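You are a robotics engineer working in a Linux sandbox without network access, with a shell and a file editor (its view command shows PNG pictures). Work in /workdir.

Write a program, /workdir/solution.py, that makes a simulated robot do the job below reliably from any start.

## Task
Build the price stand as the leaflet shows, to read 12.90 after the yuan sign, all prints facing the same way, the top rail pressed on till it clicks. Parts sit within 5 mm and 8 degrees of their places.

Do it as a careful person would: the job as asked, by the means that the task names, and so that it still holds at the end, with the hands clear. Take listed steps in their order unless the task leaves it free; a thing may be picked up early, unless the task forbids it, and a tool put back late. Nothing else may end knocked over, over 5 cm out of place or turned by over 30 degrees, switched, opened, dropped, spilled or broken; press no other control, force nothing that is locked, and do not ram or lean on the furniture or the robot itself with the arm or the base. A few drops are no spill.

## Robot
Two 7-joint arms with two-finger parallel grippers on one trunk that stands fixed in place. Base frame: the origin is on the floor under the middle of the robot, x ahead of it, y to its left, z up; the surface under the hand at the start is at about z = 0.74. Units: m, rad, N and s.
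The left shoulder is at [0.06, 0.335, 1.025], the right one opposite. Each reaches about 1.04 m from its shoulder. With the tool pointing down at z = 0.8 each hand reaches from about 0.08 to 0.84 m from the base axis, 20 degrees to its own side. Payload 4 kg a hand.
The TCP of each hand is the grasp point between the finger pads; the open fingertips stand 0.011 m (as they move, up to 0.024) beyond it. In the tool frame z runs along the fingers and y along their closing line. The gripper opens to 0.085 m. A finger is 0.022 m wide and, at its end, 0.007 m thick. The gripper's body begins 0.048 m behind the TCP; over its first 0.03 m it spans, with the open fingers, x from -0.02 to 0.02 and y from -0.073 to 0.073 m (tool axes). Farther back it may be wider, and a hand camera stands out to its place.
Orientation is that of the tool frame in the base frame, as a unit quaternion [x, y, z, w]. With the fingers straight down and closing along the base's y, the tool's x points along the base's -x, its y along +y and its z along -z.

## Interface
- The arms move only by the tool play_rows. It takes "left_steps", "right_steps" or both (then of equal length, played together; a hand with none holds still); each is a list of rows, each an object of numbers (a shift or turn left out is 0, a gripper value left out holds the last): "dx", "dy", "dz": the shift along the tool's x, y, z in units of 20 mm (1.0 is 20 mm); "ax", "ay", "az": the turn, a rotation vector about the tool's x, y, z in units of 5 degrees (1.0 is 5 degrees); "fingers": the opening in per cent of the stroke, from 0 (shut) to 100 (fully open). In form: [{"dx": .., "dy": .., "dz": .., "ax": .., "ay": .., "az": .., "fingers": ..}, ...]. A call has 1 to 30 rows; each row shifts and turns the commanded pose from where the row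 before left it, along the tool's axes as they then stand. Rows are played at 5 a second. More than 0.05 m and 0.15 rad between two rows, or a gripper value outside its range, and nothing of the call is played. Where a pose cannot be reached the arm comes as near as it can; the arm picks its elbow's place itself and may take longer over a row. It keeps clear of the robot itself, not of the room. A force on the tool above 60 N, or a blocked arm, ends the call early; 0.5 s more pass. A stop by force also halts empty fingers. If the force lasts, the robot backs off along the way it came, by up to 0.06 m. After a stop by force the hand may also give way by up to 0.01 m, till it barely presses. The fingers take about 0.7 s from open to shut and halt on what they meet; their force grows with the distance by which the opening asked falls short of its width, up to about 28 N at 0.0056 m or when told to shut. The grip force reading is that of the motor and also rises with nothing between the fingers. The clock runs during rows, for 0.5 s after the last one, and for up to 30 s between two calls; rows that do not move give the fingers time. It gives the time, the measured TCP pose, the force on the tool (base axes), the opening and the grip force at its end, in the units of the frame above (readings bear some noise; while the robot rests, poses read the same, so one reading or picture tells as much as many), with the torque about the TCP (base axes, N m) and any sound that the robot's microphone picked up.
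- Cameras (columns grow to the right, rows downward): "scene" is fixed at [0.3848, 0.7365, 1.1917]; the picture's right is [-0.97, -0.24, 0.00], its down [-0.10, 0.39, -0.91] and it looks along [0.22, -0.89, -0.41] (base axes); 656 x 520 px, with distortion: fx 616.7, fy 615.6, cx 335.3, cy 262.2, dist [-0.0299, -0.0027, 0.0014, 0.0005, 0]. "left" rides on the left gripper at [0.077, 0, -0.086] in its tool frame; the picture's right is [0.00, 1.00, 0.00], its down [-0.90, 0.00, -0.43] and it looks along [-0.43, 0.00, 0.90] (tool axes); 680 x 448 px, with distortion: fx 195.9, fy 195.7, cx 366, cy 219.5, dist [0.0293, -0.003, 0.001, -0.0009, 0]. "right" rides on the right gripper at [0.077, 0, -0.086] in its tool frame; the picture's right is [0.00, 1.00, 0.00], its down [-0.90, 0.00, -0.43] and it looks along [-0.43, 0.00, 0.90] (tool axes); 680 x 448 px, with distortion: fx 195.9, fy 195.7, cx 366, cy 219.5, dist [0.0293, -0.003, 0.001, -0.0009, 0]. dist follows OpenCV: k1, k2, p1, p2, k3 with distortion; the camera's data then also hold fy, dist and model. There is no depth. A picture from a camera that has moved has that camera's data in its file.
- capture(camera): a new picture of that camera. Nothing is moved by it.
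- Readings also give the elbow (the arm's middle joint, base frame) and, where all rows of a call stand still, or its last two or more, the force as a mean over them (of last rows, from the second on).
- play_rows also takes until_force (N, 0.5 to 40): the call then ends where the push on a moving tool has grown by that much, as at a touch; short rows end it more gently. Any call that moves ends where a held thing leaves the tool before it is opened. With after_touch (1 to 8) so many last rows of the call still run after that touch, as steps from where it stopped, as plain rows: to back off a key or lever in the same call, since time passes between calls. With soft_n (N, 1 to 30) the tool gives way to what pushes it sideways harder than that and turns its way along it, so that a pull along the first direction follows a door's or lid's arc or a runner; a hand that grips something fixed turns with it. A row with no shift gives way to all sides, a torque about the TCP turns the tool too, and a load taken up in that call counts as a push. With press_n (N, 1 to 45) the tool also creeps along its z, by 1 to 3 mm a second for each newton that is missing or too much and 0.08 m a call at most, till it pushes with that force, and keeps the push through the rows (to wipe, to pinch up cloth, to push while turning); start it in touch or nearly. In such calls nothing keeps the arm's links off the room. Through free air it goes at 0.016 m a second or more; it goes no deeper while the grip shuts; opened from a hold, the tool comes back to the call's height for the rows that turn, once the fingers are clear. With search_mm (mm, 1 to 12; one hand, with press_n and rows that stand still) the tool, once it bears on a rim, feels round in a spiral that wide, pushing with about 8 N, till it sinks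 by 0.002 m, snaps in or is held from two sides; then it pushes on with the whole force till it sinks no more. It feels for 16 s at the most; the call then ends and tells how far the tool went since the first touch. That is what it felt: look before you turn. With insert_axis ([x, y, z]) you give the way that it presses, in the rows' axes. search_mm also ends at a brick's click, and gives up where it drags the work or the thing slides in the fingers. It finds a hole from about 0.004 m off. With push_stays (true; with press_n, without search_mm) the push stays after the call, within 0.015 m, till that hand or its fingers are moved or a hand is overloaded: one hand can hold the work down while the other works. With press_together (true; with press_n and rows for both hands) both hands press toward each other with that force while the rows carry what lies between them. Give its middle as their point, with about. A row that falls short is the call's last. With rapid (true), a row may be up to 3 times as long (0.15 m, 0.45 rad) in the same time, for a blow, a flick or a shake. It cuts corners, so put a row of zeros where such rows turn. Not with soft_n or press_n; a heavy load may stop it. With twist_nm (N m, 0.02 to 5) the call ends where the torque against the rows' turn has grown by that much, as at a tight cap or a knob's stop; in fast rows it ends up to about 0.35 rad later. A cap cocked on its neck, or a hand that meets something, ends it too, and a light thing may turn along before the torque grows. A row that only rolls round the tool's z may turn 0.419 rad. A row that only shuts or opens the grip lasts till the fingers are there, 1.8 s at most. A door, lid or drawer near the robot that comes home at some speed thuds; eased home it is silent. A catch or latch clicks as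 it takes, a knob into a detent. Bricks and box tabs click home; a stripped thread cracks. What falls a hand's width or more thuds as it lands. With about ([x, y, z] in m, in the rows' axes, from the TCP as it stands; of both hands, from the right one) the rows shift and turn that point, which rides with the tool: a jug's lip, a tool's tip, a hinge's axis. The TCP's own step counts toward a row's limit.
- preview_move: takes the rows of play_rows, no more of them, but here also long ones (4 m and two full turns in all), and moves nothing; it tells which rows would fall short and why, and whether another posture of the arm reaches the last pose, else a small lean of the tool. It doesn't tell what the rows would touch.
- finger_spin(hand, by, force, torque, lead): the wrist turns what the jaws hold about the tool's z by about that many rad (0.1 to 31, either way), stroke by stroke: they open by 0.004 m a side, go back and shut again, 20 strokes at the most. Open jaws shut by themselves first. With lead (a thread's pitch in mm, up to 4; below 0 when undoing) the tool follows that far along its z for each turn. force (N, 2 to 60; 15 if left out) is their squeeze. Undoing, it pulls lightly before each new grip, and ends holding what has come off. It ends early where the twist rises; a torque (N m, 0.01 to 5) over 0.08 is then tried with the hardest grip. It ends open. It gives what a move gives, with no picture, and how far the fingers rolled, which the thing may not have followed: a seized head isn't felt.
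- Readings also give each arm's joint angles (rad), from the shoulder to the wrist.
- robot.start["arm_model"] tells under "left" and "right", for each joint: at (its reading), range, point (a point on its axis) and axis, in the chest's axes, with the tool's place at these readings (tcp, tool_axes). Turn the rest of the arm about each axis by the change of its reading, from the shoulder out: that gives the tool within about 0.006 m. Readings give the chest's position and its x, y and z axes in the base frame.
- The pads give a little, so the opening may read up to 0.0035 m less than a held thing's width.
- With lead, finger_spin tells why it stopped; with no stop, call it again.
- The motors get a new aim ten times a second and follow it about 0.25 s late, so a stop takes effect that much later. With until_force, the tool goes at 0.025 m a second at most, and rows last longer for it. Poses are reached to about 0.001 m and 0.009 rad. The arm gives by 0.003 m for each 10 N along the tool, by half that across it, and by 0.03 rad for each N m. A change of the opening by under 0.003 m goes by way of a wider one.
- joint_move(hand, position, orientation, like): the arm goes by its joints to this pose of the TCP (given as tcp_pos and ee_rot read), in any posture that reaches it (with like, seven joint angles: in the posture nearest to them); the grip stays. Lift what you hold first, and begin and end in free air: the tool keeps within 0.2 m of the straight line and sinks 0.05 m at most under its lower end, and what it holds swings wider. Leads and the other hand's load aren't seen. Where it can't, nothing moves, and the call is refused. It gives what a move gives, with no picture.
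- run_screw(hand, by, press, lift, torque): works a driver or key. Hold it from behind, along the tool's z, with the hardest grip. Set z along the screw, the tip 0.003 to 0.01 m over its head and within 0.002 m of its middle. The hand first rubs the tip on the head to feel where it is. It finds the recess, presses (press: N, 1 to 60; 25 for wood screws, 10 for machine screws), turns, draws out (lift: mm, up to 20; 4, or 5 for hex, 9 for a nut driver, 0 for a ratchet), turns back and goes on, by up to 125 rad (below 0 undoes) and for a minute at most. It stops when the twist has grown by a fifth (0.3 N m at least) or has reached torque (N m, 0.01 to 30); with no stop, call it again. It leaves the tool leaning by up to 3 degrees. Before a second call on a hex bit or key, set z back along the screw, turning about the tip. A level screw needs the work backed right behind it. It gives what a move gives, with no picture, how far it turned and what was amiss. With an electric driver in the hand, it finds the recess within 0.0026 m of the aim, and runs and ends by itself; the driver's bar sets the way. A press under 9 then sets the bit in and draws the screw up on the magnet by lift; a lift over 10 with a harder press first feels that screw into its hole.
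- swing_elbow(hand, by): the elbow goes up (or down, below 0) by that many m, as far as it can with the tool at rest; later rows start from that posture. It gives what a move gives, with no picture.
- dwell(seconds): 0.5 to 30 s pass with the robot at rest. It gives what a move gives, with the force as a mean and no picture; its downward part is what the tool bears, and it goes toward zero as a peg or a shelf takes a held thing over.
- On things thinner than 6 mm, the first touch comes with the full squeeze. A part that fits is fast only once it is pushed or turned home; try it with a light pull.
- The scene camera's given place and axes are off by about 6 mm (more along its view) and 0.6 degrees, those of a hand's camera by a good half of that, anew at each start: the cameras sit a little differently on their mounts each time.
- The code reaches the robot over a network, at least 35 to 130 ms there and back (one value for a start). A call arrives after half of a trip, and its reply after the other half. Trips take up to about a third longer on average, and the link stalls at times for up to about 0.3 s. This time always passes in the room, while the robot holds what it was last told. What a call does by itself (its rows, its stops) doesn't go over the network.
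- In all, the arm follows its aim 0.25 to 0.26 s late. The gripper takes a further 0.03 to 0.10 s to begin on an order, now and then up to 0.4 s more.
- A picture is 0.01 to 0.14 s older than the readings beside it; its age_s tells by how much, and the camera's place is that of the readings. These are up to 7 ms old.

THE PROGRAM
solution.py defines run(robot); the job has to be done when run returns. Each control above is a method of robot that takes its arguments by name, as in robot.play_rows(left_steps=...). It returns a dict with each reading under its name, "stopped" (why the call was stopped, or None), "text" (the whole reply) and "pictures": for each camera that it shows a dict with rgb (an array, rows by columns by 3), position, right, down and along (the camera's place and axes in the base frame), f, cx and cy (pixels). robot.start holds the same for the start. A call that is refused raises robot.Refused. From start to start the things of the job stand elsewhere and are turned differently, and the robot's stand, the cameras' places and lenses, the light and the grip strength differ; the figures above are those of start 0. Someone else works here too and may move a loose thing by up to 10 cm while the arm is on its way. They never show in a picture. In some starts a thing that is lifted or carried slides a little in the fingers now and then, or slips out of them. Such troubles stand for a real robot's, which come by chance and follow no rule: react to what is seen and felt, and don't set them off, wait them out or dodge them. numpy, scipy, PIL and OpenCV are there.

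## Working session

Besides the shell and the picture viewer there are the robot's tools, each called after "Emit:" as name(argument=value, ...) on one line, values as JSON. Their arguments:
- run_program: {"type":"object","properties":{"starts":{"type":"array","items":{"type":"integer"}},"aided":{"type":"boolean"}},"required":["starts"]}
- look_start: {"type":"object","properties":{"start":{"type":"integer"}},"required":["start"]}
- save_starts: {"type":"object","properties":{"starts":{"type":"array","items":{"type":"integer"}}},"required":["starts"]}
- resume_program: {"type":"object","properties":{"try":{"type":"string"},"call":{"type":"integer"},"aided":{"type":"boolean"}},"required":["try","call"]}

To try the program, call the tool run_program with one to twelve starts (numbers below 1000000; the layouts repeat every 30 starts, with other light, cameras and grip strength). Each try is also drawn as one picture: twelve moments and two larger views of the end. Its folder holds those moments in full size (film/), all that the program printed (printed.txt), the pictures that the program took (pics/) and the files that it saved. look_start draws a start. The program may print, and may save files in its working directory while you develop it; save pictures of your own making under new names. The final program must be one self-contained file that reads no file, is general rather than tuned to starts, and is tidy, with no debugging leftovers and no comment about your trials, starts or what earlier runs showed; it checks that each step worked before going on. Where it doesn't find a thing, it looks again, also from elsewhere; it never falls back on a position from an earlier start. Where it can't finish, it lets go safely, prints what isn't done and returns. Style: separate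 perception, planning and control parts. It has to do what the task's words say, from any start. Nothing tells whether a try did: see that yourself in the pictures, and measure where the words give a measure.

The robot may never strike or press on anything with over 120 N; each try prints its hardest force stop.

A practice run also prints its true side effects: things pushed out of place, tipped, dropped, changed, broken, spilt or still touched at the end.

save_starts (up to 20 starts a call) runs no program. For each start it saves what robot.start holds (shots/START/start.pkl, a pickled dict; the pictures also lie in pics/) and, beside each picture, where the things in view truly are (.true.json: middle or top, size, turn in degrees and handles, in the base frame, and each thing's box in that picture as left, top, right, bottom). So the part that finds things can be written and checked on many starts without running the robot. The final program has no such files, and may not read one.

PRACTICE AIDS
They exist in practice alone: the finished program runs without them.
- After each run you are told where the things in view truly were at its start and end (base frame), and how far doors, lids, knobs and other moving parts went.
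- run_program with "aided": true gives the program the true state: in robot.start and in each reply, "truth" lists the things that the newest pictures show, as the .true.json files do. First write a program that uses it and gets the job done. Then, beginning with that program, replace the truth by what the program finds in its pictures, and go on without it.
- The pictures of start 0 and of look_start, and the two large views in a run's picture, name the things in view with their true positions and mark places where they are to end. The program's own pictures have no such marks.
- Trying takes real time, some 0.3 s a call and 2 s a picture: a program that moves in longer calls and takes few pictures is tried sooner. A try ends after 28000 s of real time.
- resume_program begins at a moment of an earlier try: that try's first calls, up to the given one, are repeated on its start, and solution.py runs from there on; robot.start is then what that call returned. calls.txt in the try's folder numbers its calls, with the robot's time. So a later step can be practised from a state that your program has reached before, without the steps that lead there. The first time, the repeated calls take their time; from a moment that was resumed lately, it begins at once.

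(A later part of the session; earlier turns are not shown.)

```bash
cd /workdir && wc -l src/* && grep -n "^def \|^class \|^    def " src/3_perception.py && cat dev/t43.py && cat dev/t40.py
```

```text
   214 src/1_geometry.py
   328 src/2_parts.py
   729 src/3_perception.py
   510 src/4_planning.py
   253 src/5_control.py
   452 src/6_job.py
  2486 total
16:def slack(x, y, z, round_x, round_y, round_z):
27:def level(rgb, look):
34:def strength(rgb, look):
42:def sample(image, pixels):
48:class Hand:
59:class Scene:
62:    def __init__(self):
73:    def floor(self):
77:    def body(self, name):
80:    def middle(self, name):
83:    def is_oriented(self, name):
86:    def bodies(self, but=(), changed=None):
93:    def seat(self, name):
98:    def nearest_seat(self, name, pose):
103:    def seating(self, name):
114:    def aligned(self, name, pose):
118:    def move(self, name, pose):
128:    def forget(self, name):
134:class Relief:
139:    def __init__(self, bodies, floor=TABLE, margin=15 * MM):
148:    def _cells(self, points):
152:    def under(self, points):
157:class View:
160:    def __init__(self, side, picture, hands, scene):
172:    def _table_colour(rgb):
178:    def hands(self):
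183:    def pose(self):
187:    def project(self, points, border=2):
201:    def evidence(self, look):
218:    def screen(self, look, bodies):
234:class ColourField:
237:    def __init__(self, look, views, bodies):
240:    def __call__(self, points):
249:def probes(kind, rest, rng, count=56):
265:def search(kind, views, bodies, area, count, fallen=False):
297:def footprints(body, poses):
304:def footholds(kind, bodies, area, fallen, rng, count=60000):
313:def seed_states(field, solid, spots, rng, count=2000):
323:def climb(rate, states, steps, size, count, rng, brood=24):
338:def apart(points, distance, count):
347:def outline(view, kind, pose, others):
375:def in_the_way(bodies, eye, sight):
383:def match_edges(view, kind, pose, others, reach):
413:def leverage(pose, points, normals):
419:def fit(scene, views, guesses, reaches, calibrate=False):
451:def tally(scene, views, name, pose, coarse=1):
462:def support(scene, views, name, pose, coarse=1):
468:def surplus(scene, views, name, pose, coarse=1):
474:def slid(scene, views, name, pose):
485:def is_gone(scene, views, name, pose):
491:def is_there(scene, views, name, pose):
496:def is_one_sided(scene, views, name, pose):
506:def print_match(scene, views, kind, pose, but):
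529:def ranked_fits(scene, views, name, guesses, loose, coarse=1):
537:def best_fit(scene, views, name, guesses, loose):
541:def locate(scene, views, name, guesses, area):
561:def has_room(body, pose, others):
568:def sunk(body, pose):
573:def right_way_round(scene, views, name, pose, before=EYE, trust=0.0, upright=False):
587:def unmoved(scene, views, name, pose):
598:def is_upright(pose):
602:def leanings(name, pose):
607:def resting_slack(name, pose):
615:def read_tiles(scene, views):
632:def take_stock(scene, views):
660:def find_leaflet(scene, views):
673:def stock_area(scene, name):
684:def stood(name, pose):
691:def _add_fixtures(scene):
698:def _refit_all(scene, views, reaches):
705:def measure_load(scene, views, hand, anew=True):
718:    def merit(pose):
# in-hand fits: old against new on all first looks
exec(open('/workdir/dev/lib.py').read())
import re
old={}; exec(open('/tmp/src_024/3_perception.py').read()[open('/tmp/src_024/3_perception.py').read().index('def measure_load'):],globals(),old); old=old['measure_load']
n=0; T=0
for d in sorted(glob.glob('/workdir/runs/02[034]_start*'))[int(sys.argv[1])::2]:
    S=pickle.load(open(d+'/shots.pkl','rb'))
    for m in re.finditer(r'load (.*?) \[(\d+), (\d+)\] sup',open(d+'/log.txt').read()):
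        name,ks=m[1],[int(m[2]),int(m[3])]; r=[]
        for f in (old,measure_load):
            sc=restore(S,ks[1]); V=[hview(S[k],sc) for k in ks]; h=[h for h in sc.hands.values() if h.load==name][0]; p0=sc.poses[name]
            t=time.time(); s=f(sc,V,h); r.append((s,sc.poses[name])); t=time.time()-t
        n+=1; T+=t; dd,an=gap(r[0][1],r[1][1])
        if dd>1.5*MM or an>1.5:
            tr=S[ks[1]]['truth'].get(name) or S[ks[0]]['truth'].get(name)
            print(d[-3:],name,ks,*['%.2f %s %s'%(s,show6(inv(p0)@p)[[0,2,4]],tr and round(norm(carry(p,KINDS[name].body.middle)-tr['centre'])*1000,1)) for s,p in r],flush=True)
print(n,T/n)
exec(open('/workdir/dev/lib.py').read())
S=shots(421)
for k in (22,24,26,28,30,32):
    sc=restore(S,k); V=[hview(S[j],sc) for j in (k,k+1)]; h=sc.hands['left']
    axes=abs(h.grip.pose[:3,:3]); loose=(slack(2,.3,3,.5,1.5,.7).reshape(2,3)@axes.T).ravel()
    g0=inv(POLE.grips[0].pose); res=[]
    for dz in range(0,40,3):
        for a in range(-20,21,5):
            p=best_fit(sc,V,'pole',[h.pose@shift(z=dz*MM)@about(15*MM*Z,turn('y',a))@g0],loose)[0]
            res.append((surplus(sc,V,'pole',p),support(sc,V,'pole',p),p))
    res.sort(key=lambda r:-r[0]); seen=[]
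    print(k)
    for s,u,p in res:
        if all(gap(p,q)[0]>3*MM or gap(p,q)[1]>3 for q in seen) and len(seen)<4: seen.append(p); print('   %.1f %.2f'%(s,u),show6(inv(h.pose)@p@shift(z=.085)))
```

```bash
cd /workdir && cat src/3_perception.py
```

```text
# ======================================================================================
# Perception
#
# A part is first found roughly by its colour in several views. Its outline is then fitted
# to the edges in the pictures, and its print tells which way round it is.
# ======================================================================================

HUES = {"red": (0, 1), "yellow": (1, 2), "vivid": (0, 2)}  # the stronger and weaker channel
ALIKE = {"red": ("red", "vivid"), "yellow": ("yellow", "vivid"), "vivid": tuple(HUES)}
TABLE_AREA = (0.22, 0.95, -0.55, 0.45)
LOOSE_PARTS = {"foot": (X, Y), "top rail": (X,)}  # and the ways in which a slide shows least
BLOT = Body([box(-50, 50, -50, 50, -5, 5)], 50 * MM)
SURE = 0.35  # the support from which a fit is believed


def slack(x, y, z, round_x, round_y, round_z):
    """How unsure a pose is along (mm) and round (degrees) its own axes."""
    return np.r_[np.array([x, y, z]) * MM, np.radians([round_x, round_y, round_z])]


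STANDING = slack(10, 10, 0.5, 1, 0.3, 5)
SEATED = slack(1, 1, 3, 2, 1, 1)
LOOSE = slack(10, 10, 10, 10, 10, 10)
ERROR_SLACK = {"arm": slack(1.5, 1.5, 1, 0.01, 0.01, 0.1), "camera": slack(3, 3, 3, 0.4, 0.4, 0.4)}


def level(rgb, look):
    """A measure that grows evenly with the share of a pixel that has the look."""
    if look in HUES:
        return 0.45 * rgb[..., HUES[look][0]] - rgb[..., HUES[look][1]]
    return np.minimum(rgb[..., 0], rgb[..., 1] + 0.1) if look == "light" else -rgb.mean(-1)


def strength(rgb, look):
    """The same measure, freed from how well the spot is lit."""
    if look in HUES:
        strong, weak = (rgb[..., channel] for channel in HUES[look])
        return 3 * (strong - weak) / (strong + weak + 0.15)
    return 2 * np.log(abs(level(rgb, look)) + 0.3) * (1 if look == "light" else -1)


def sample(image, pixels):
    """The image's values at an array of pixel places with two leading axes."""
    return cv2.remap(image, pixels.astype(np.float32), None, cv2.INTER_LINEAR)


@dataclass
class Hand:
    side: str
    chain: Chain
    angles: np.ndarray = None
    pose: np.ndarray = None
    opening: float = 0.0
    load: str = None
    grip: Grip = None
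    setbacks: int = 0  # since it took hold of its load


class Scene:
    """What is known: where the parts and hands are, and what else stands on the table."""

    def __init__(self):
        self.poses = {}
        self.lost = {}  # the last poses of parts that have to be found again
        self.rests = {}  # the poses in which parts stood before they were gripped
        self.leads = {}  # how clearly it was seen which way round a part is
        self.seated = []
        self.fixtures = {}
        self.hands = {}
        self.errors = {(side, what): EYE for side in SIDE for what in ("arm", "camera")}

    @property
    def floor(self):
        """The height under which there may be things that aren't known."""
        return TABLE if len(self.poses) == len(KINDS) else TABLE + 0.1

    def body(self, name):
        return KINDS[name].body, self.poses[name]

    def middle(self, name):
        return carry(self.poses[name], KINDS[name].body.middle)

    def is_oriented(self, name):
        return self.leads.get(name, np.inf) > 0.4

    def bodies(self, but=(), changed=None):
        """The body, pose and look of the parts and fixtures."""
        poses = self.poses | (changed or {})
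        parts = [(KINDS[n].body, pose, KINDS[n].look) for n, pose in poses.items() if n not in but]
        fixed = [(*f, "light" if n == "leaflet" else None) for n, f in self.fixtures.items() if n not in but]
        return parts + fixed

    def seat(self, name):
        """Where a part is to end."""
        taker, place = SEATS[name]
        return (self.lost | self.poses)[taker] @ place

    def nearest_seat(self, name, pose):
        """A part's seat, turned as near to a pose as the part's shape allows."""
        seats = [self.seat(name) @ twin for twin in KINDS[name].twins]
        return min(seats, key=lambda seat: gap(seat, pose)[1])

    def seating(self, name):
        """Whether a part is "home" in its seat, stands "high" in it, or is "out" of it."""
        pose = self.aligned(name, self.poses[name])
        error = carry(inv(self.seat(name)), pose[:3, 3])
        if norm(error[:2]) > 4 * MM or gap(self.seat(name), pose)[1] > 8 or error[2] < -5 * MM:
            return "out"
        tilt = abs(pose[2, 0] - self.seat(name)[2, 0]) * KINDS[name].body.high[0]
        if error[2] < 3.5 * MM and error[2] + tilt < 4.5 * MM:
            return "home"
        return "high" if error[2] < KINDS[name].depth * 2 / 3 else "out"

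    def aligned(self, name, pose):
        """The same place of a part, in the axes that are most like those of its seat."""
        return pose @ inv(self.nearest_seat(name, pose)) @ self.seat(name)

    def move(self, name, pose):
        """Sets a part's pose; what is seated on it goes along."""
        before = self.lost.pop(name) if name in self.lost else self.poses[name]
        if name in self.seated and name in SEATS:
            pose, before = self.aligned(name, pose), self.aligned(name, before)
        self.poses[name] = pose
        for other in self.seated:
            if other in SEATS and SEATS[other][0] == name and other in self.poses:
                self.move(other, pose @ inv(before) @ self.poses[other])

    def forget(self, name):
        """Notes that a part is no longer where it was."""
        if name in self.poses:
            self.lost[name] = self.poses.pop(name)


class Relief:
    """The heights of all that stands on the table, widened by a margin."""

    CORNER, CELL, SIZE = np.array([0.0, -1.0]), 5 * MM, np.array([260, 400])

    def __init__(self, bodies, floor=TABLE, margin=15 * MM):
        heights = np.full(self.SIZE[::-1], floor, np.float32)
        solids = [corners for body, pose, *_ in bodies for corners in carry(pose, body.corners)]
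        for corners in sorted(solids, key=lambda corners: corners[:, 2].max()):
            top = max(corners[:, 2].max(), floor)
            cv2.fillConvexPoly(heights, cv2.convexHull(self._cells(corners)), top)
        disc = cv2.getStructuringElement(cv2.MORPH_ELLIPSE, [2 * round(margin / self.CELL) + 1] * 2)
        self.heights = cv2.dilate(heights, disc)

    def _cells(self, points):
        cells = ((points[..., :2] - self.CORNER) / self.CELL).round().astype(np.int32)
        return cells.clip(0, self.SIZE - 1).astype(np.int32)

    def under(self, points):
        cells = self._cells(points)
        return self.heights[cells[..., 1], cells[..., 0]]


class View:
    """One picture of a hand's camera, with the hands as they stood."""

    def __init__(self, side, picture, hands, scene):
        self.side, self.scene = side, scene
        self.readings = hands
        self.focal = float(picture["f"]), float(picture.get("fy", picture["f"]))
        self.centre = float(picture["cx"]), float(picture["cy"])
        self.dist = [float(value) for value in picture.get("dist", np.zeros(5))]
        self.size = picture["rgb"].shape[1::-1]
        rgb = picture["rgb"].astype(np.float32)
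        self.rgb = rgb / self._table_colour(rgb)
        self._evidence = {}

    @staticmethod
    def _table_colour(rgb):
        pixels = rgb[: len(rgb) // 2 : 3, ::3].reshape(-1, 3)
        pale = pixels[np.ptp(pixels, axis=1) < 0.3 * pixels.max(1)]
        return np.percentile(pale if len(pale) else pixels, 80, axis=0).astype(np.float32) + 1

    @property
    def hands(self):
        errors = self.scene.errors
        return [(body, errors[s, "arm"] @ pose, "dark") for s, (body, pose) in self.readings.items()]

    @property
    def pose(self):
        errors, tool = self.scene.errors, self.readings[self.side][1]
        return errors[self.side, "arm"] @ tool @ MOUNT @ errors[self.side, "camera"]

    def project(self, points, border=2):
        """The pixels of points, their depths, and whether they are in the picture."""
        pose = self.pose
        local = pose[:3, :3].T @ points.reshape(-1, 3).T - (pose[:3, 3] @ pose[:3, :3])[:, None]
        x, y, depth = local.astype(np.float32).reshape(3, *points.shape[:-1])
        x, y = x / np.maximum(depth, MM), y / np.maximum(depth, MM)
        (k1, k2, p1, p2, _), (width, height) = self.dist, self.size
        r2 = np.minimum(x * x + y * y, 6)
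        gain = 1 + r2 * (k1 + r2 * k2) + 2 * p1 * y + 2 * p2 * x
        u = (x * gain + p2 * r2) * self.focal[0] + self.centre[0]
        v = (y * gain + p1 * r2) * self.focal[1] + self.centre[1]
        inside = (u > border) & (v > border) & (u < width - border) & (v < height - border)
        return np.stack([u, v], -1), depth, inside & (depth > 0.01) & (r2 < 6)

    def evidence(self, look):
        """For each pixel, how surely (0 to 1) it has the look."""
        if look not in self._evidence:
            if look == "light":
                value = level(self.rgb, look)
                ground = cv2.morphologyEx(value, cv2.MORPH_OPEN, np.ones((61, 61), np.uint8))
                value = (value / np.maximum(ground, 0.95) - 1.05) / 0.15
            elif look == "dark":
                value = (0.62 - self.rgb.max(-1)) / 0.14
            else:
                value = (strength(self.rgb, look) - 0.35) / 0.4
            value = np.clip(value, 0, 1)
            if look in ("yellow", "vivid"):
                value = cv2.morphologyEx(value, cv2.MORPH_CLOSE, np.ones((5, 5), np.uint8))
            self._evidence[look] = cv2.GaussianBlur(cv2.dilate(value, None), (0, 0), 1)
        return self._evidence[look]

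    def screen(self, look, bodies):
        """For each pixel, the depth behind which known things hide or mimic the look."""
        limit = np.full(self.size[::-1], 9.0, np.float32)
        patches = []
        for body, pose, own_look in bodies + self.hands:
            lens_outside = (body.planes_at(pose) @ self.pose[:, 3] > 0).any(1)
            for lattice in carry(pose, body.lattices[lens_outside]) if own_look else ():
                pixels, depth, inside = self.project(lattice, border=-150)
                if inside.sum() > 2:
                    mimic = own_look in ALIKE.get(look, (look,))
                    patches.append((0.0 if mimic else float(depth[inside].max()), pixels[inside]))
        for depth, pixels in sorted(patches, key=lambda patch: -patch[0]):
            cv2.fillConvexPoly(limit, cv2.convexHull(pixels.round().astype(np.int32)), depth)
        return cv2.erode(limit, np.ones((5, 5), np.uint8))


class ColourField:
    """How well the views agree that something with a look is at a point."""

    def __init__(self, look, views, bodies):
        self.layers = [(view, view.evidence(look), view.screen(look, bodies)) for view in views]

    def __call__(self, points):
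        total = seen = 0.0
        for view, evidence, screen in self.layers:
            pixels, depth, inside = view.project(points)
            inside &= depth < sample(screen, pixels)
            total, seen = total + inside * sample(evidence, pixels), seen + inside
        return total / np.maximum(seen + 0.1, 1.6)


def probes(kind, rest, rng, count=56):
    """A part laid on the origin, points that then show its look, and points in free air."""
    body = kind.body
    corners = carry(rest, body.corners.reshape(-1, 3))
    low, high = corners.min(0), corners.max(0)
    laid = shift(*-(low + high)[:2] / 2, -low[2]) @ rest
    half = (high - low) / 2 + [14 * MM, 14 * MM, 0]
    points = rng.uniform(-half * [1, 1, 0], half * [1, 1, 2], (10000, 3))
    if kind.look == "light":
        points[:, 2] = (high - low)[2] - 0.5 * MM
    away = body.distance(carry(inv(laid), points))
    beside = np.isinf(first_hit(body.planes_at(laid), 10 * Z, points - 10 * Z))
    air = beside & (away > 4 * MM) & (away < 14 * MM)
    return laid, points[away < 0][:count], points[air][:count]


def search(kind, views, bodies, area, count, fallen=False):
    """The likeliest rough poses of a part within an area (x0, x1, y0, y1): some number of
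    them, and the best for each way in which it may rest."""
    rng = np.random.default_rng(0)
    field = ColourField(kind.look, views, bodies)
    leniency = 2 if fallen and kind.look == "light" else 6
    spots = footholds(kind, bodies, area, fallen, rng)
    found = []
    for number, rest in enumerate(kind.rests if fallen else [EYE]):
        laid, solid, air = probes(kind, rest, rng)
        points = np.r_[solid, air]

        def rate(states):
            turns = Rotation.from_euler("xyz", states[:, 3:]).as_matrix()
            values = field(points @ turns.transpose(0, 2, 1) + states[:, None, :3])
            inside, outside = np.hsplit(values, [len(solid)])
            tilt = norm(states[:, 3:5], axis=1)
            return (inside**2).mean(1) - (outside**leniency).mean(1) - 0.3 * tilt

        states = seed_states(field, solid, spots, rng)
        size = norm(solid[:, :2], axis=1).max()
        steps = slack(10, 10, 3 * fallen, 8 * fallen, 8 * fallen, 0.55 / max(size, 0.02))
        states, scores = climb(rate, states, steps, size, 3 * count + 12, rng)
        for state, score in zip(states[scores > 0.1], scores[scores > 0.1]):
            pose = frame(Rotation.from_euler("xyz", state[3:]).as_matrix(), state[:3])
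            found.append((score, number, pose @ laid))
    found.sort(key=lambda entry: -entry[0])
    poses = np.array([pose for _, _, pose in found]).reshape(-1, 4, 4)
    firsts = np.unique([number for _, number, _ in found], return_index=True)[1]
    return list(poses[sorted({*firsts, *apart(footprints(kind.body, poses), 0.015, count)})])


def footprints(body, poses):
    """For poses of a body, numbers that are alike where it fills about the same room."""
    axes = poses[:, :3, :3] * (body.high - body.low) / 2
    extents = axes @ axes.transpose(0, 2, 1) / body.radius / 2
    return np.c_[(poses @ shift(*body.middle))[:, :3, 3], extents.reshape(-1, 9)]


def footholds(kind, bodies, area, fallen, rng, count=60000):
    """Random places in an area, each at a height on which a part may rest there."""
    spots = np.c_[rng.uniform(area[::2], area[1::2], (count, 2)), rng.choice(kind.floors, count)]
    if fallen:
        nearby = spots + rng.normal(0, 0.02, spots.shape)
        spots[:, 2] = Relief([entry for entry in bodies if entry[0] is not BLOT], margin=0).under(nearby)
    return spots


def seed_states(field, solid, spots, rng, count=2000):
    """Random places and headings that put some point of the part on its colour."""
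    anchors = solid[rng.integers(len(solid), size=len(spots))]
    values = field((spots + anchors * Z).reshape(-1, 100, 3)).ravel() ** 4 + 1e-9
    picks = rng.choice(len(spots), count, p=values / values.sum())
    angles = np.c_[np.zeros((count, 2)), rng.uniform(-np.pi, np.pi, count)]
    places = spots[picks] - Rotation.from_rotvec(angles).apply(anchors[picks] * (X + Y))
    return np.c_[places, angles]


def climb(rate, states, steps, size, count, rng, brood=24):
< truncated lines 324-427 >
...own.values()]) ** -2
    for reach in reaches:
        poses, rows = {name: now[name] for name in guesses}, []
        for name, view in itertools.product(guesses, views):
            others = scene.bodies(but=[name], changed=poses)
            points, normals, offsets, weights = match_edges(view, KINDS[name], now[name], others, reach)
            slope = np.zeros((len(points), len(prior)))
            slope[:, block[name]] = leverage(now[name], points, normals)
            if calibrate:
                slope[:, block[view.side, "arm"]] = -leverage(EYE, points, normals)
                slope[:, block[view.side, "camera"]] = -leverage(view.pose, points, normals)
            rows.append(np.c_[slope, offsets, weights][np.isfinite(offsets)])
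        rows = np.concatenate(rows)
        slope, offsets, weights = rows[:, :-2], rows[:, -2], rows[:, -1]
        drift = np.concatenate([untwist(inv(unknown[name][0]) @ now[name]) for name in unknown])
        step = np.zeros(len(prior))
        for scale in (0.6, 0.3, 0.2, 0.2):
            trust = slope.T * weights / (1 + ((offsets - slope @ step) / (scale * reach)) ** 2)
            step = np.linalg.solve(trust @ slope + np.diag(prior), trust @ offsets - prior * drift)
        now = {name: now[name] @ twist(step[block[name]]) for name in unknown}
        scene.errors |= {key: now[key] for key in scene.errors if calibrate}
    return {name: now[name] for name in guesses}


def tally(scene, views, name, pose, coarse=1):
    """How much of a part's outline lies on edges in the views, and how much is in sight."""
    hit, total, others = 0.0, 0.0, scene.bodies(but=[name])
    for view in views:
        _, normals, offsets, weights = match_edges(view, KINDS[name], pose, others, 2 * coarse)
        blur = coarse * np.hypot(0.55, 0.6 * MM * norm(normals, axis=1))
        hit += weights @ np.exp(-0.5 * np.nan_to_num(offsets / blur, nan=9) ** 2)
        total += weights.sum()
    return hit, total


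def support(scene, views, name, pose, coarse=1):
    """The share of a part's outline that lies on edges; low if little of it is in sight."""
    hit, total = tally(scene, views, name, pose, coarse)
    return hit / (total + 8)


def surplus(scene, views, name, pose, coarse=1):
    """By how much the outline that lies on edges outweighs that which doesn't."""
    hit, total = tally(scene, views, name, pose, coarse)
    return hit - total / 2


def slid(scene, views, name, pose):
    """A loose part's pose, shifted along one of its sides if its ends then fit clearly better."""
    if name not in LOOSE_PARTS:
        return pose
    steps = itertools.product(LOOSE_PARTS[name], np.arange(-0.11, 0.11, 0.005))
    poses = [pose @ shift(*axis * step) for axis, step in steps if abs(step) > 6 * MM]
    rated = [surplus(scene, views, name, other, 2) for other in poses]
    better = max(rated) > max(surplus(scene, views, name, pose, 2), 0) + 3
    return poses[np.argmax(rated)] if better else pose


def is_gone(scene, views, name, pose):
    """Whether too little of the outline that should be in sight is seen."""
    hit, total = tally(scene, views, name, pose)
    return hit < (0.15 if KINDS[name].look == "light" else SURE) * total - 3


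def is_there(scene, views, name, pose):
    """Whether enough of a part's outline is seen; the sides of light parts show faintly."""
    return support(scene, views, name, pose) > (0.44 if KINDS[name].look == "light" else 0.55)


def is_one_sided(scene, views, name, pose):
    """Whether the edges found for a part nearly all face one way, as a thing's rim would."""
    pull, total, others = 0.0, 0.0, scene.bodies(but=[name])
    for view in views:
        _, normals, offsets, weights = match_edges(view, KINDS[name], pose, others, 2)
        hits = weights * (abs(offsets) < 1)
        pull, total = pull + norm(hits @ unit(normals)), total + hits.sum()
    return pull > 0.85 * total


def print_match(scene, views, kind, pose, but):
    """How much better a part's prints explain the views than blank faces would; each
    well-seen view adds about 1 if they are there and about -1 if not."""
    total = 0.0
    for view, mark in itertools.product(views, kind.prints):
        points, eye = carry(pose, mark.points), view.pose[:3, 3]
        facing = -dot(unit(points.mean(0) - eye), pose[:3, :3] @ mark.normal)
        pixels, _, seen = view.project(points)
        if facing < 0.2 or not seen.any():
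            continue
        for planes, _ in in_the_way(scene.bodies(but=[but]) + view.hands, eye, points - eye):
            seen &= first_hit(planes, eye, points - eye) > 1
        if seen.mean() > 0.4:
            values = strength(sample(view.rgb, pixels[None, seen])[0], mark.look)
            ink = mark.ink[seen] - mark.ink[seen].mean()
            if ink.std() > 0.3 * mark.ink.std() and ink @ values > 0:
                likeness = np.corrcoef(ink, values)[0, 1]
                depth = min(ink @ values / (ink @ ink), 1)
                total += 3 * facing * seen.mean() * likeness**2 * depth
            total -= 0.4 * facing * seen.mean()
    return total


def ranked_fits(scene, views, name, guesses, loose, coarse=1):
    """The poses to which some guesses lead, each with its support, the best first."""
    reaches = coarse * np.array([6, 4, 2.5, 2])
    poses = [fit(scene, views, {name: (guess, loose)}, reaches)[name] for guess in guesses]
    rated = [(pose, support(scene, views, name, pose, coarse)) for pose in poses]
    return sorted(rated, key=lambda pair: -pair[1])


def best_fit(scene, views, name, guesses, loose):
    return next(iter(ranked_fits(scene, views, name, guesses, loose)), (None, 0.0))


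def locate(scene, views, name, guesses, area):
    """Where a part may be, however it lies, each pose with its support; the best first.
    Places that only share its colour are blotted out for the next round of the search."""
    kind, bodies = KINDS[name], scene.bodies()
    if name == "foot":
        guesses = guesses + search(kind, views, bodies, area, 4)
        return ranked_fits(scene, views, name, guesses, resting_slack(name, EYE))
    blots = [(*scene.fixtures[thing], kind.look) for thing in ("leaflet", "neighbours")]
    found = []
    for _ in range(3):
        rough = search(kind, views, bodies + blots, area, 4, fallen=True)
        fits = ranked_fits(scene, views, name, guesses + rough, LOOSE)
        found += [(pose, share) for pose, share in fits if has_room(kind.body, pose, bodies)]
        if not rough or any(share > 0.55 for _, share in found):
            break
        guesses = []
        blots += [(BLOT, shift(*carry(pose, kind.body.middle)), kind.look) for pose in rough]
    return sorted(found, key=lambda pair: -pair[1])


def has_room(body, pose, others):
    """Whether a body at a pose is out of the table, and its middle out of other bodies."""
    middle = carry(pose, [body.middle])
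    depth = -min(other.distance(carry(inv(place), middle))[0] for other, place, _ in others)
    return max(depth, sunk(body, pose)) < 3 * MM


def sunk(body, pose):
    """How much deeper a body would be in the table than an error of sight explains."""
    return max(0.0, TABLE - 3 * MM - carry(pose, body.corners)[..., 2].min())


def right_way_round(scene, views, name, pose, before=EYE, trust=0.0, upright=False):
    """Of a pose and its half turns, the one that the outline and the print speak for, and
    its lead over the next. With some trust, its left and right are still as they were before."""
    kind, rated = KINDS[name], []
    for flip in turned_over(kind.waist or kind.body.middle[2])[: 2 if upright or name == "foot" else 4]:
        if not any(np.allclose(flip, seen @ twin) for _, _, seen in rated for twin in kind.twins):
            turned, share = best_fit(scene, views, name, [pose @ flip], resting_slack(name, pose))
            score = 10 * share + print_match(scene, views, kind, turned, name)
            score += trust * before[:3, 0] @ turned[:3, 0] / 2 - sunk(kind.body, turned) / (2 * MM)
            rated.append((score, turned, flip))
    rated.sort(key=lambda entry: -entry[0])
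    return rated[0][1], rated[0][0] - rated[1][0] if len(rated) > 1 else np.inf


def unmoved(scene, views, name, pose):
    """If a part found at a pose just stands where it was gripped, that pose, turned as it
    was; else None."""
    rest, middle = scene.rests.get(name), KINDS[name].body.middle
    if rest is None or not scene.is_oriented(name):
        return None
    again, share = best_fit(scene, views, name, [rest], resting_slack(name, rest))
    near = norm(carry(again, middle) - carry(pose, middle)) < 8 * MM and gap(again, rest)[1] < 10
    return again if near and share > support(scene, views, name, pose) - 0.1 else None


def is_upright(pose):
    return pose[2, 2] > 0.99


def leanings(name, pose):
    """A pose, and for a card in a shallow slot, that pose leant forward and back."""
    return [pose @ turn("x", lean) for lean in ((0, -6, 6) if name in CARDS else (0,))]


def resting_slack(name, pose):
    if name == "foot":
        return slack(10, 10, 0.5, 0.05, 0.05, 5)
    if name == "top rail" and is_upright(pose):
        return slack(10, 10, 2, 1, 1, 5)
    return STANDING if is_upright(pose) else slack(3, 3, 3, 3, 3, 3)


def read_tiles(scene, views):
    """Renames and turns the tiles after the figures on them. Gives the names of those for
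    which another reading is nearly as good."""
    names, flips = list(TILES), (EYE, turn("z", 180))
    poses = np.array([scene.poses[name] @ flips for name in names])
    scores = np.zeros((len(names), len(names), 2))
    for row, column, flip in np.ndindex(scores.shape):
        kind, pose = TILES[names[column]], poses[row, flip]
        scores[row, column, flip] = print_match(scene, views, kind, pose, names[row])
    rows, columns = linear_sum_assignment(-scores.max(2))
    chosen = scores[rows, columns]
    scene.poses |= zip([names[column] for column in columns], poses[rows, chosen.argmax(1)])
    losses = chosen.max(1)[:, None] - scores.max(2)[:, columns]
    leads = np.minimum(np.ptp(chosen, axis=1), (losses + losses.T + np.eye(len(names))).min(1))
    return [names[column] for column in columns[leads < 0.25]]


def take_stock(scene, views):
    """Finds all the parts in views of the whole table, and the cameras' errors with them.
    Gives the names of those that aren't surely found."""
    scene.poses, scene.fixtures = {}, {}
    groups = (["foot"], ["cassette"], list(TILES), ["star"], ["top rail"], ["name plate"], ["pole"])
    for names in groups:
        name, rough = names[0], "cassette" not in scene.poses
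        kind, loose = KINDS[name], resting_slack(name, EYE)
        found = search(kind, views, scene.bodies(), stock_area(scene, name), len(names) + 5)
        rated = ranked_fits(scene, views, name, found, loose, 2 if rough else 1)
        poses = np.array([pose for pose, _ in rated]).reshape(-1, 4, 4)
        scene.poses |= zip(names, poses[apart(poses[:, :3, 3], 0.03, len(names))])
        if names[-1] not in scene.poses:
            return [name for name in KINDS if name not in scene.poses]
        if rough or name in TILES:
            _refit_all(scene, views, (8, 5, 3) if rough else (3, 2))
        if name not in TILES:
            turned = right_way_round(scene, views, name, scene.poses[name], upright=True)
            scene.poses[name], scene.leads[name] = turned
        _add_fixtures(scene)
        if name == "top rail":
            scene.fixtures["leaflet"] = find_leaflet(scene, views)
    _refit_all(scene, views, (3, 2))
    unsure = read_tiles(scene, views)
    _add_fixtures(scene)
    return unsure + [name for name in KINDS if not is_there(scene, views, name, scene.poses[name])]


def find_leaflet(scene, views):
    """The leaflet's body and pose, from where the views agree on its coloured drawings."""
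    field, bench = ColourField("vivid", views, scene.bodies()), scene.fixtures["wall"][1]
    along, up = np.mgrid[-0.42:0.42:0.008, 0.02:0.24:0.008]
    points = np.stack([0.45 * up, along, 0.89 * up], -1)
    places = itertools.product(np.arange(-0.04, 0.2, 0.008), range(-12, 13, 4))
    poses = [bench @ shift(x, -0.25) @ turn("z", yaw) for x, yaw in places]
    amounts = np.array([(field(carry(pose, points)) ** 4).sum(1).cumsum() for pose in poses])
    best = amounts[:, -1].argmax()
    ends = np.interp(np.array([0.03, 0.97]) * amounts[best, -1], amounts[best], along[:, 0])
    return leaflet_body(*ends / MM + [-30, 85]), poses[best]


def stock_area(scene, name):
    """Where a part is to be looked for at first."""
    if name in TILES:
        x, y, _ = scene.poses["cassette"][:3, 3]
        return TABLE_AREA[0], x + 0.05, TABLE_AREA[2], y - 0.15
    if name in HOLDERS:
        rack, pose = scene.fixtures["right rack" if name == "star" else "left rack"]
        return np.sort(carry(pose, [rack.low, rack.high])[:, :2].T).ravel()
    return TABLE_AREA


def stood(name, pose):
    """A pose set level and at the height at which the part stands at first."""
    if len(KINDS[name].floors) > 1:
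        return pose
    return shift(*pose[:2, 3], KINDS[name].floors[0]) @ turn("z", heading(pose[:3, 0]))


def _add_fixtures(scene):
    if TILES.keys() <= scene.poses.keys():
        scene.fixtures |= bench_fixtures(scene.poses["cassette"], [scene.poses[n] for n in TILES])
    for name in HOLDERS.keys() & scene.poses.keys():
        scene.fixtures[f"holder of {name}"] = HOLDERS[name], scene.poses[name]


def _refit_all(scene, views, reaches):
    """Fits all the parts found so far, and the cameras."""
    _add_fixtures(scene)
    guesses = {n: (stood(n, pose), resting_slack(n, EYE)) for n, pose in scene.poses.items()}
    scene.poses |= fit(scene, views, guesses, reaches, calibrate=True)


def measure_load(scene, views, hand, anew=True):
    """Finds how a held part now sits between the fingers; anew, also if it has slid or swung
    far. Gives the fit's support."""
    name, axes = hand.load, abs(hand.grip.pose[:3, :3])
    loose = (slack(2, 0.3, 3, 0.5, 1.5, 0.7).reshape(2, 3) @ axes.T).ravel()
    down, last = -hand.pose[2, :3] * [1, 0, 1], inv(hand.grip.pose)
    moves, expected = [EYE], hand.pose @ last
    if anew:
        swings = [about(15 * MM * Z, turn("y", angle)) for angle in (0, -8, 8, -18, 18, -30, 30)]
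        slides = [shift(*down * depth * MM) for depth in range(-12, 31, 6)]
        moves = [swing @ slide for swing, slide in itertools.product(swings, slides)]
        last = inv(hand.pose) @ slid(scene, views, name, expected)

    def merit(pose):
        distance, angle = gap(pose, expected)
        return surplus(scene, views, name, pose) - min(distance / (2 * MM), 3) - min(angle / 2, 4)

    fits = ranked_fits(scene, views, name, hand.pose @ np.array(moves) @ last, loose)
    pose, share = max(fits, key=lambda pair: merit(pair[0]))
    if share > SURE:
        scene.poses[name] = pose
        hand.grip = replace(hand.grip, pose=inv(pose) @ hand.pose)
    return share
```

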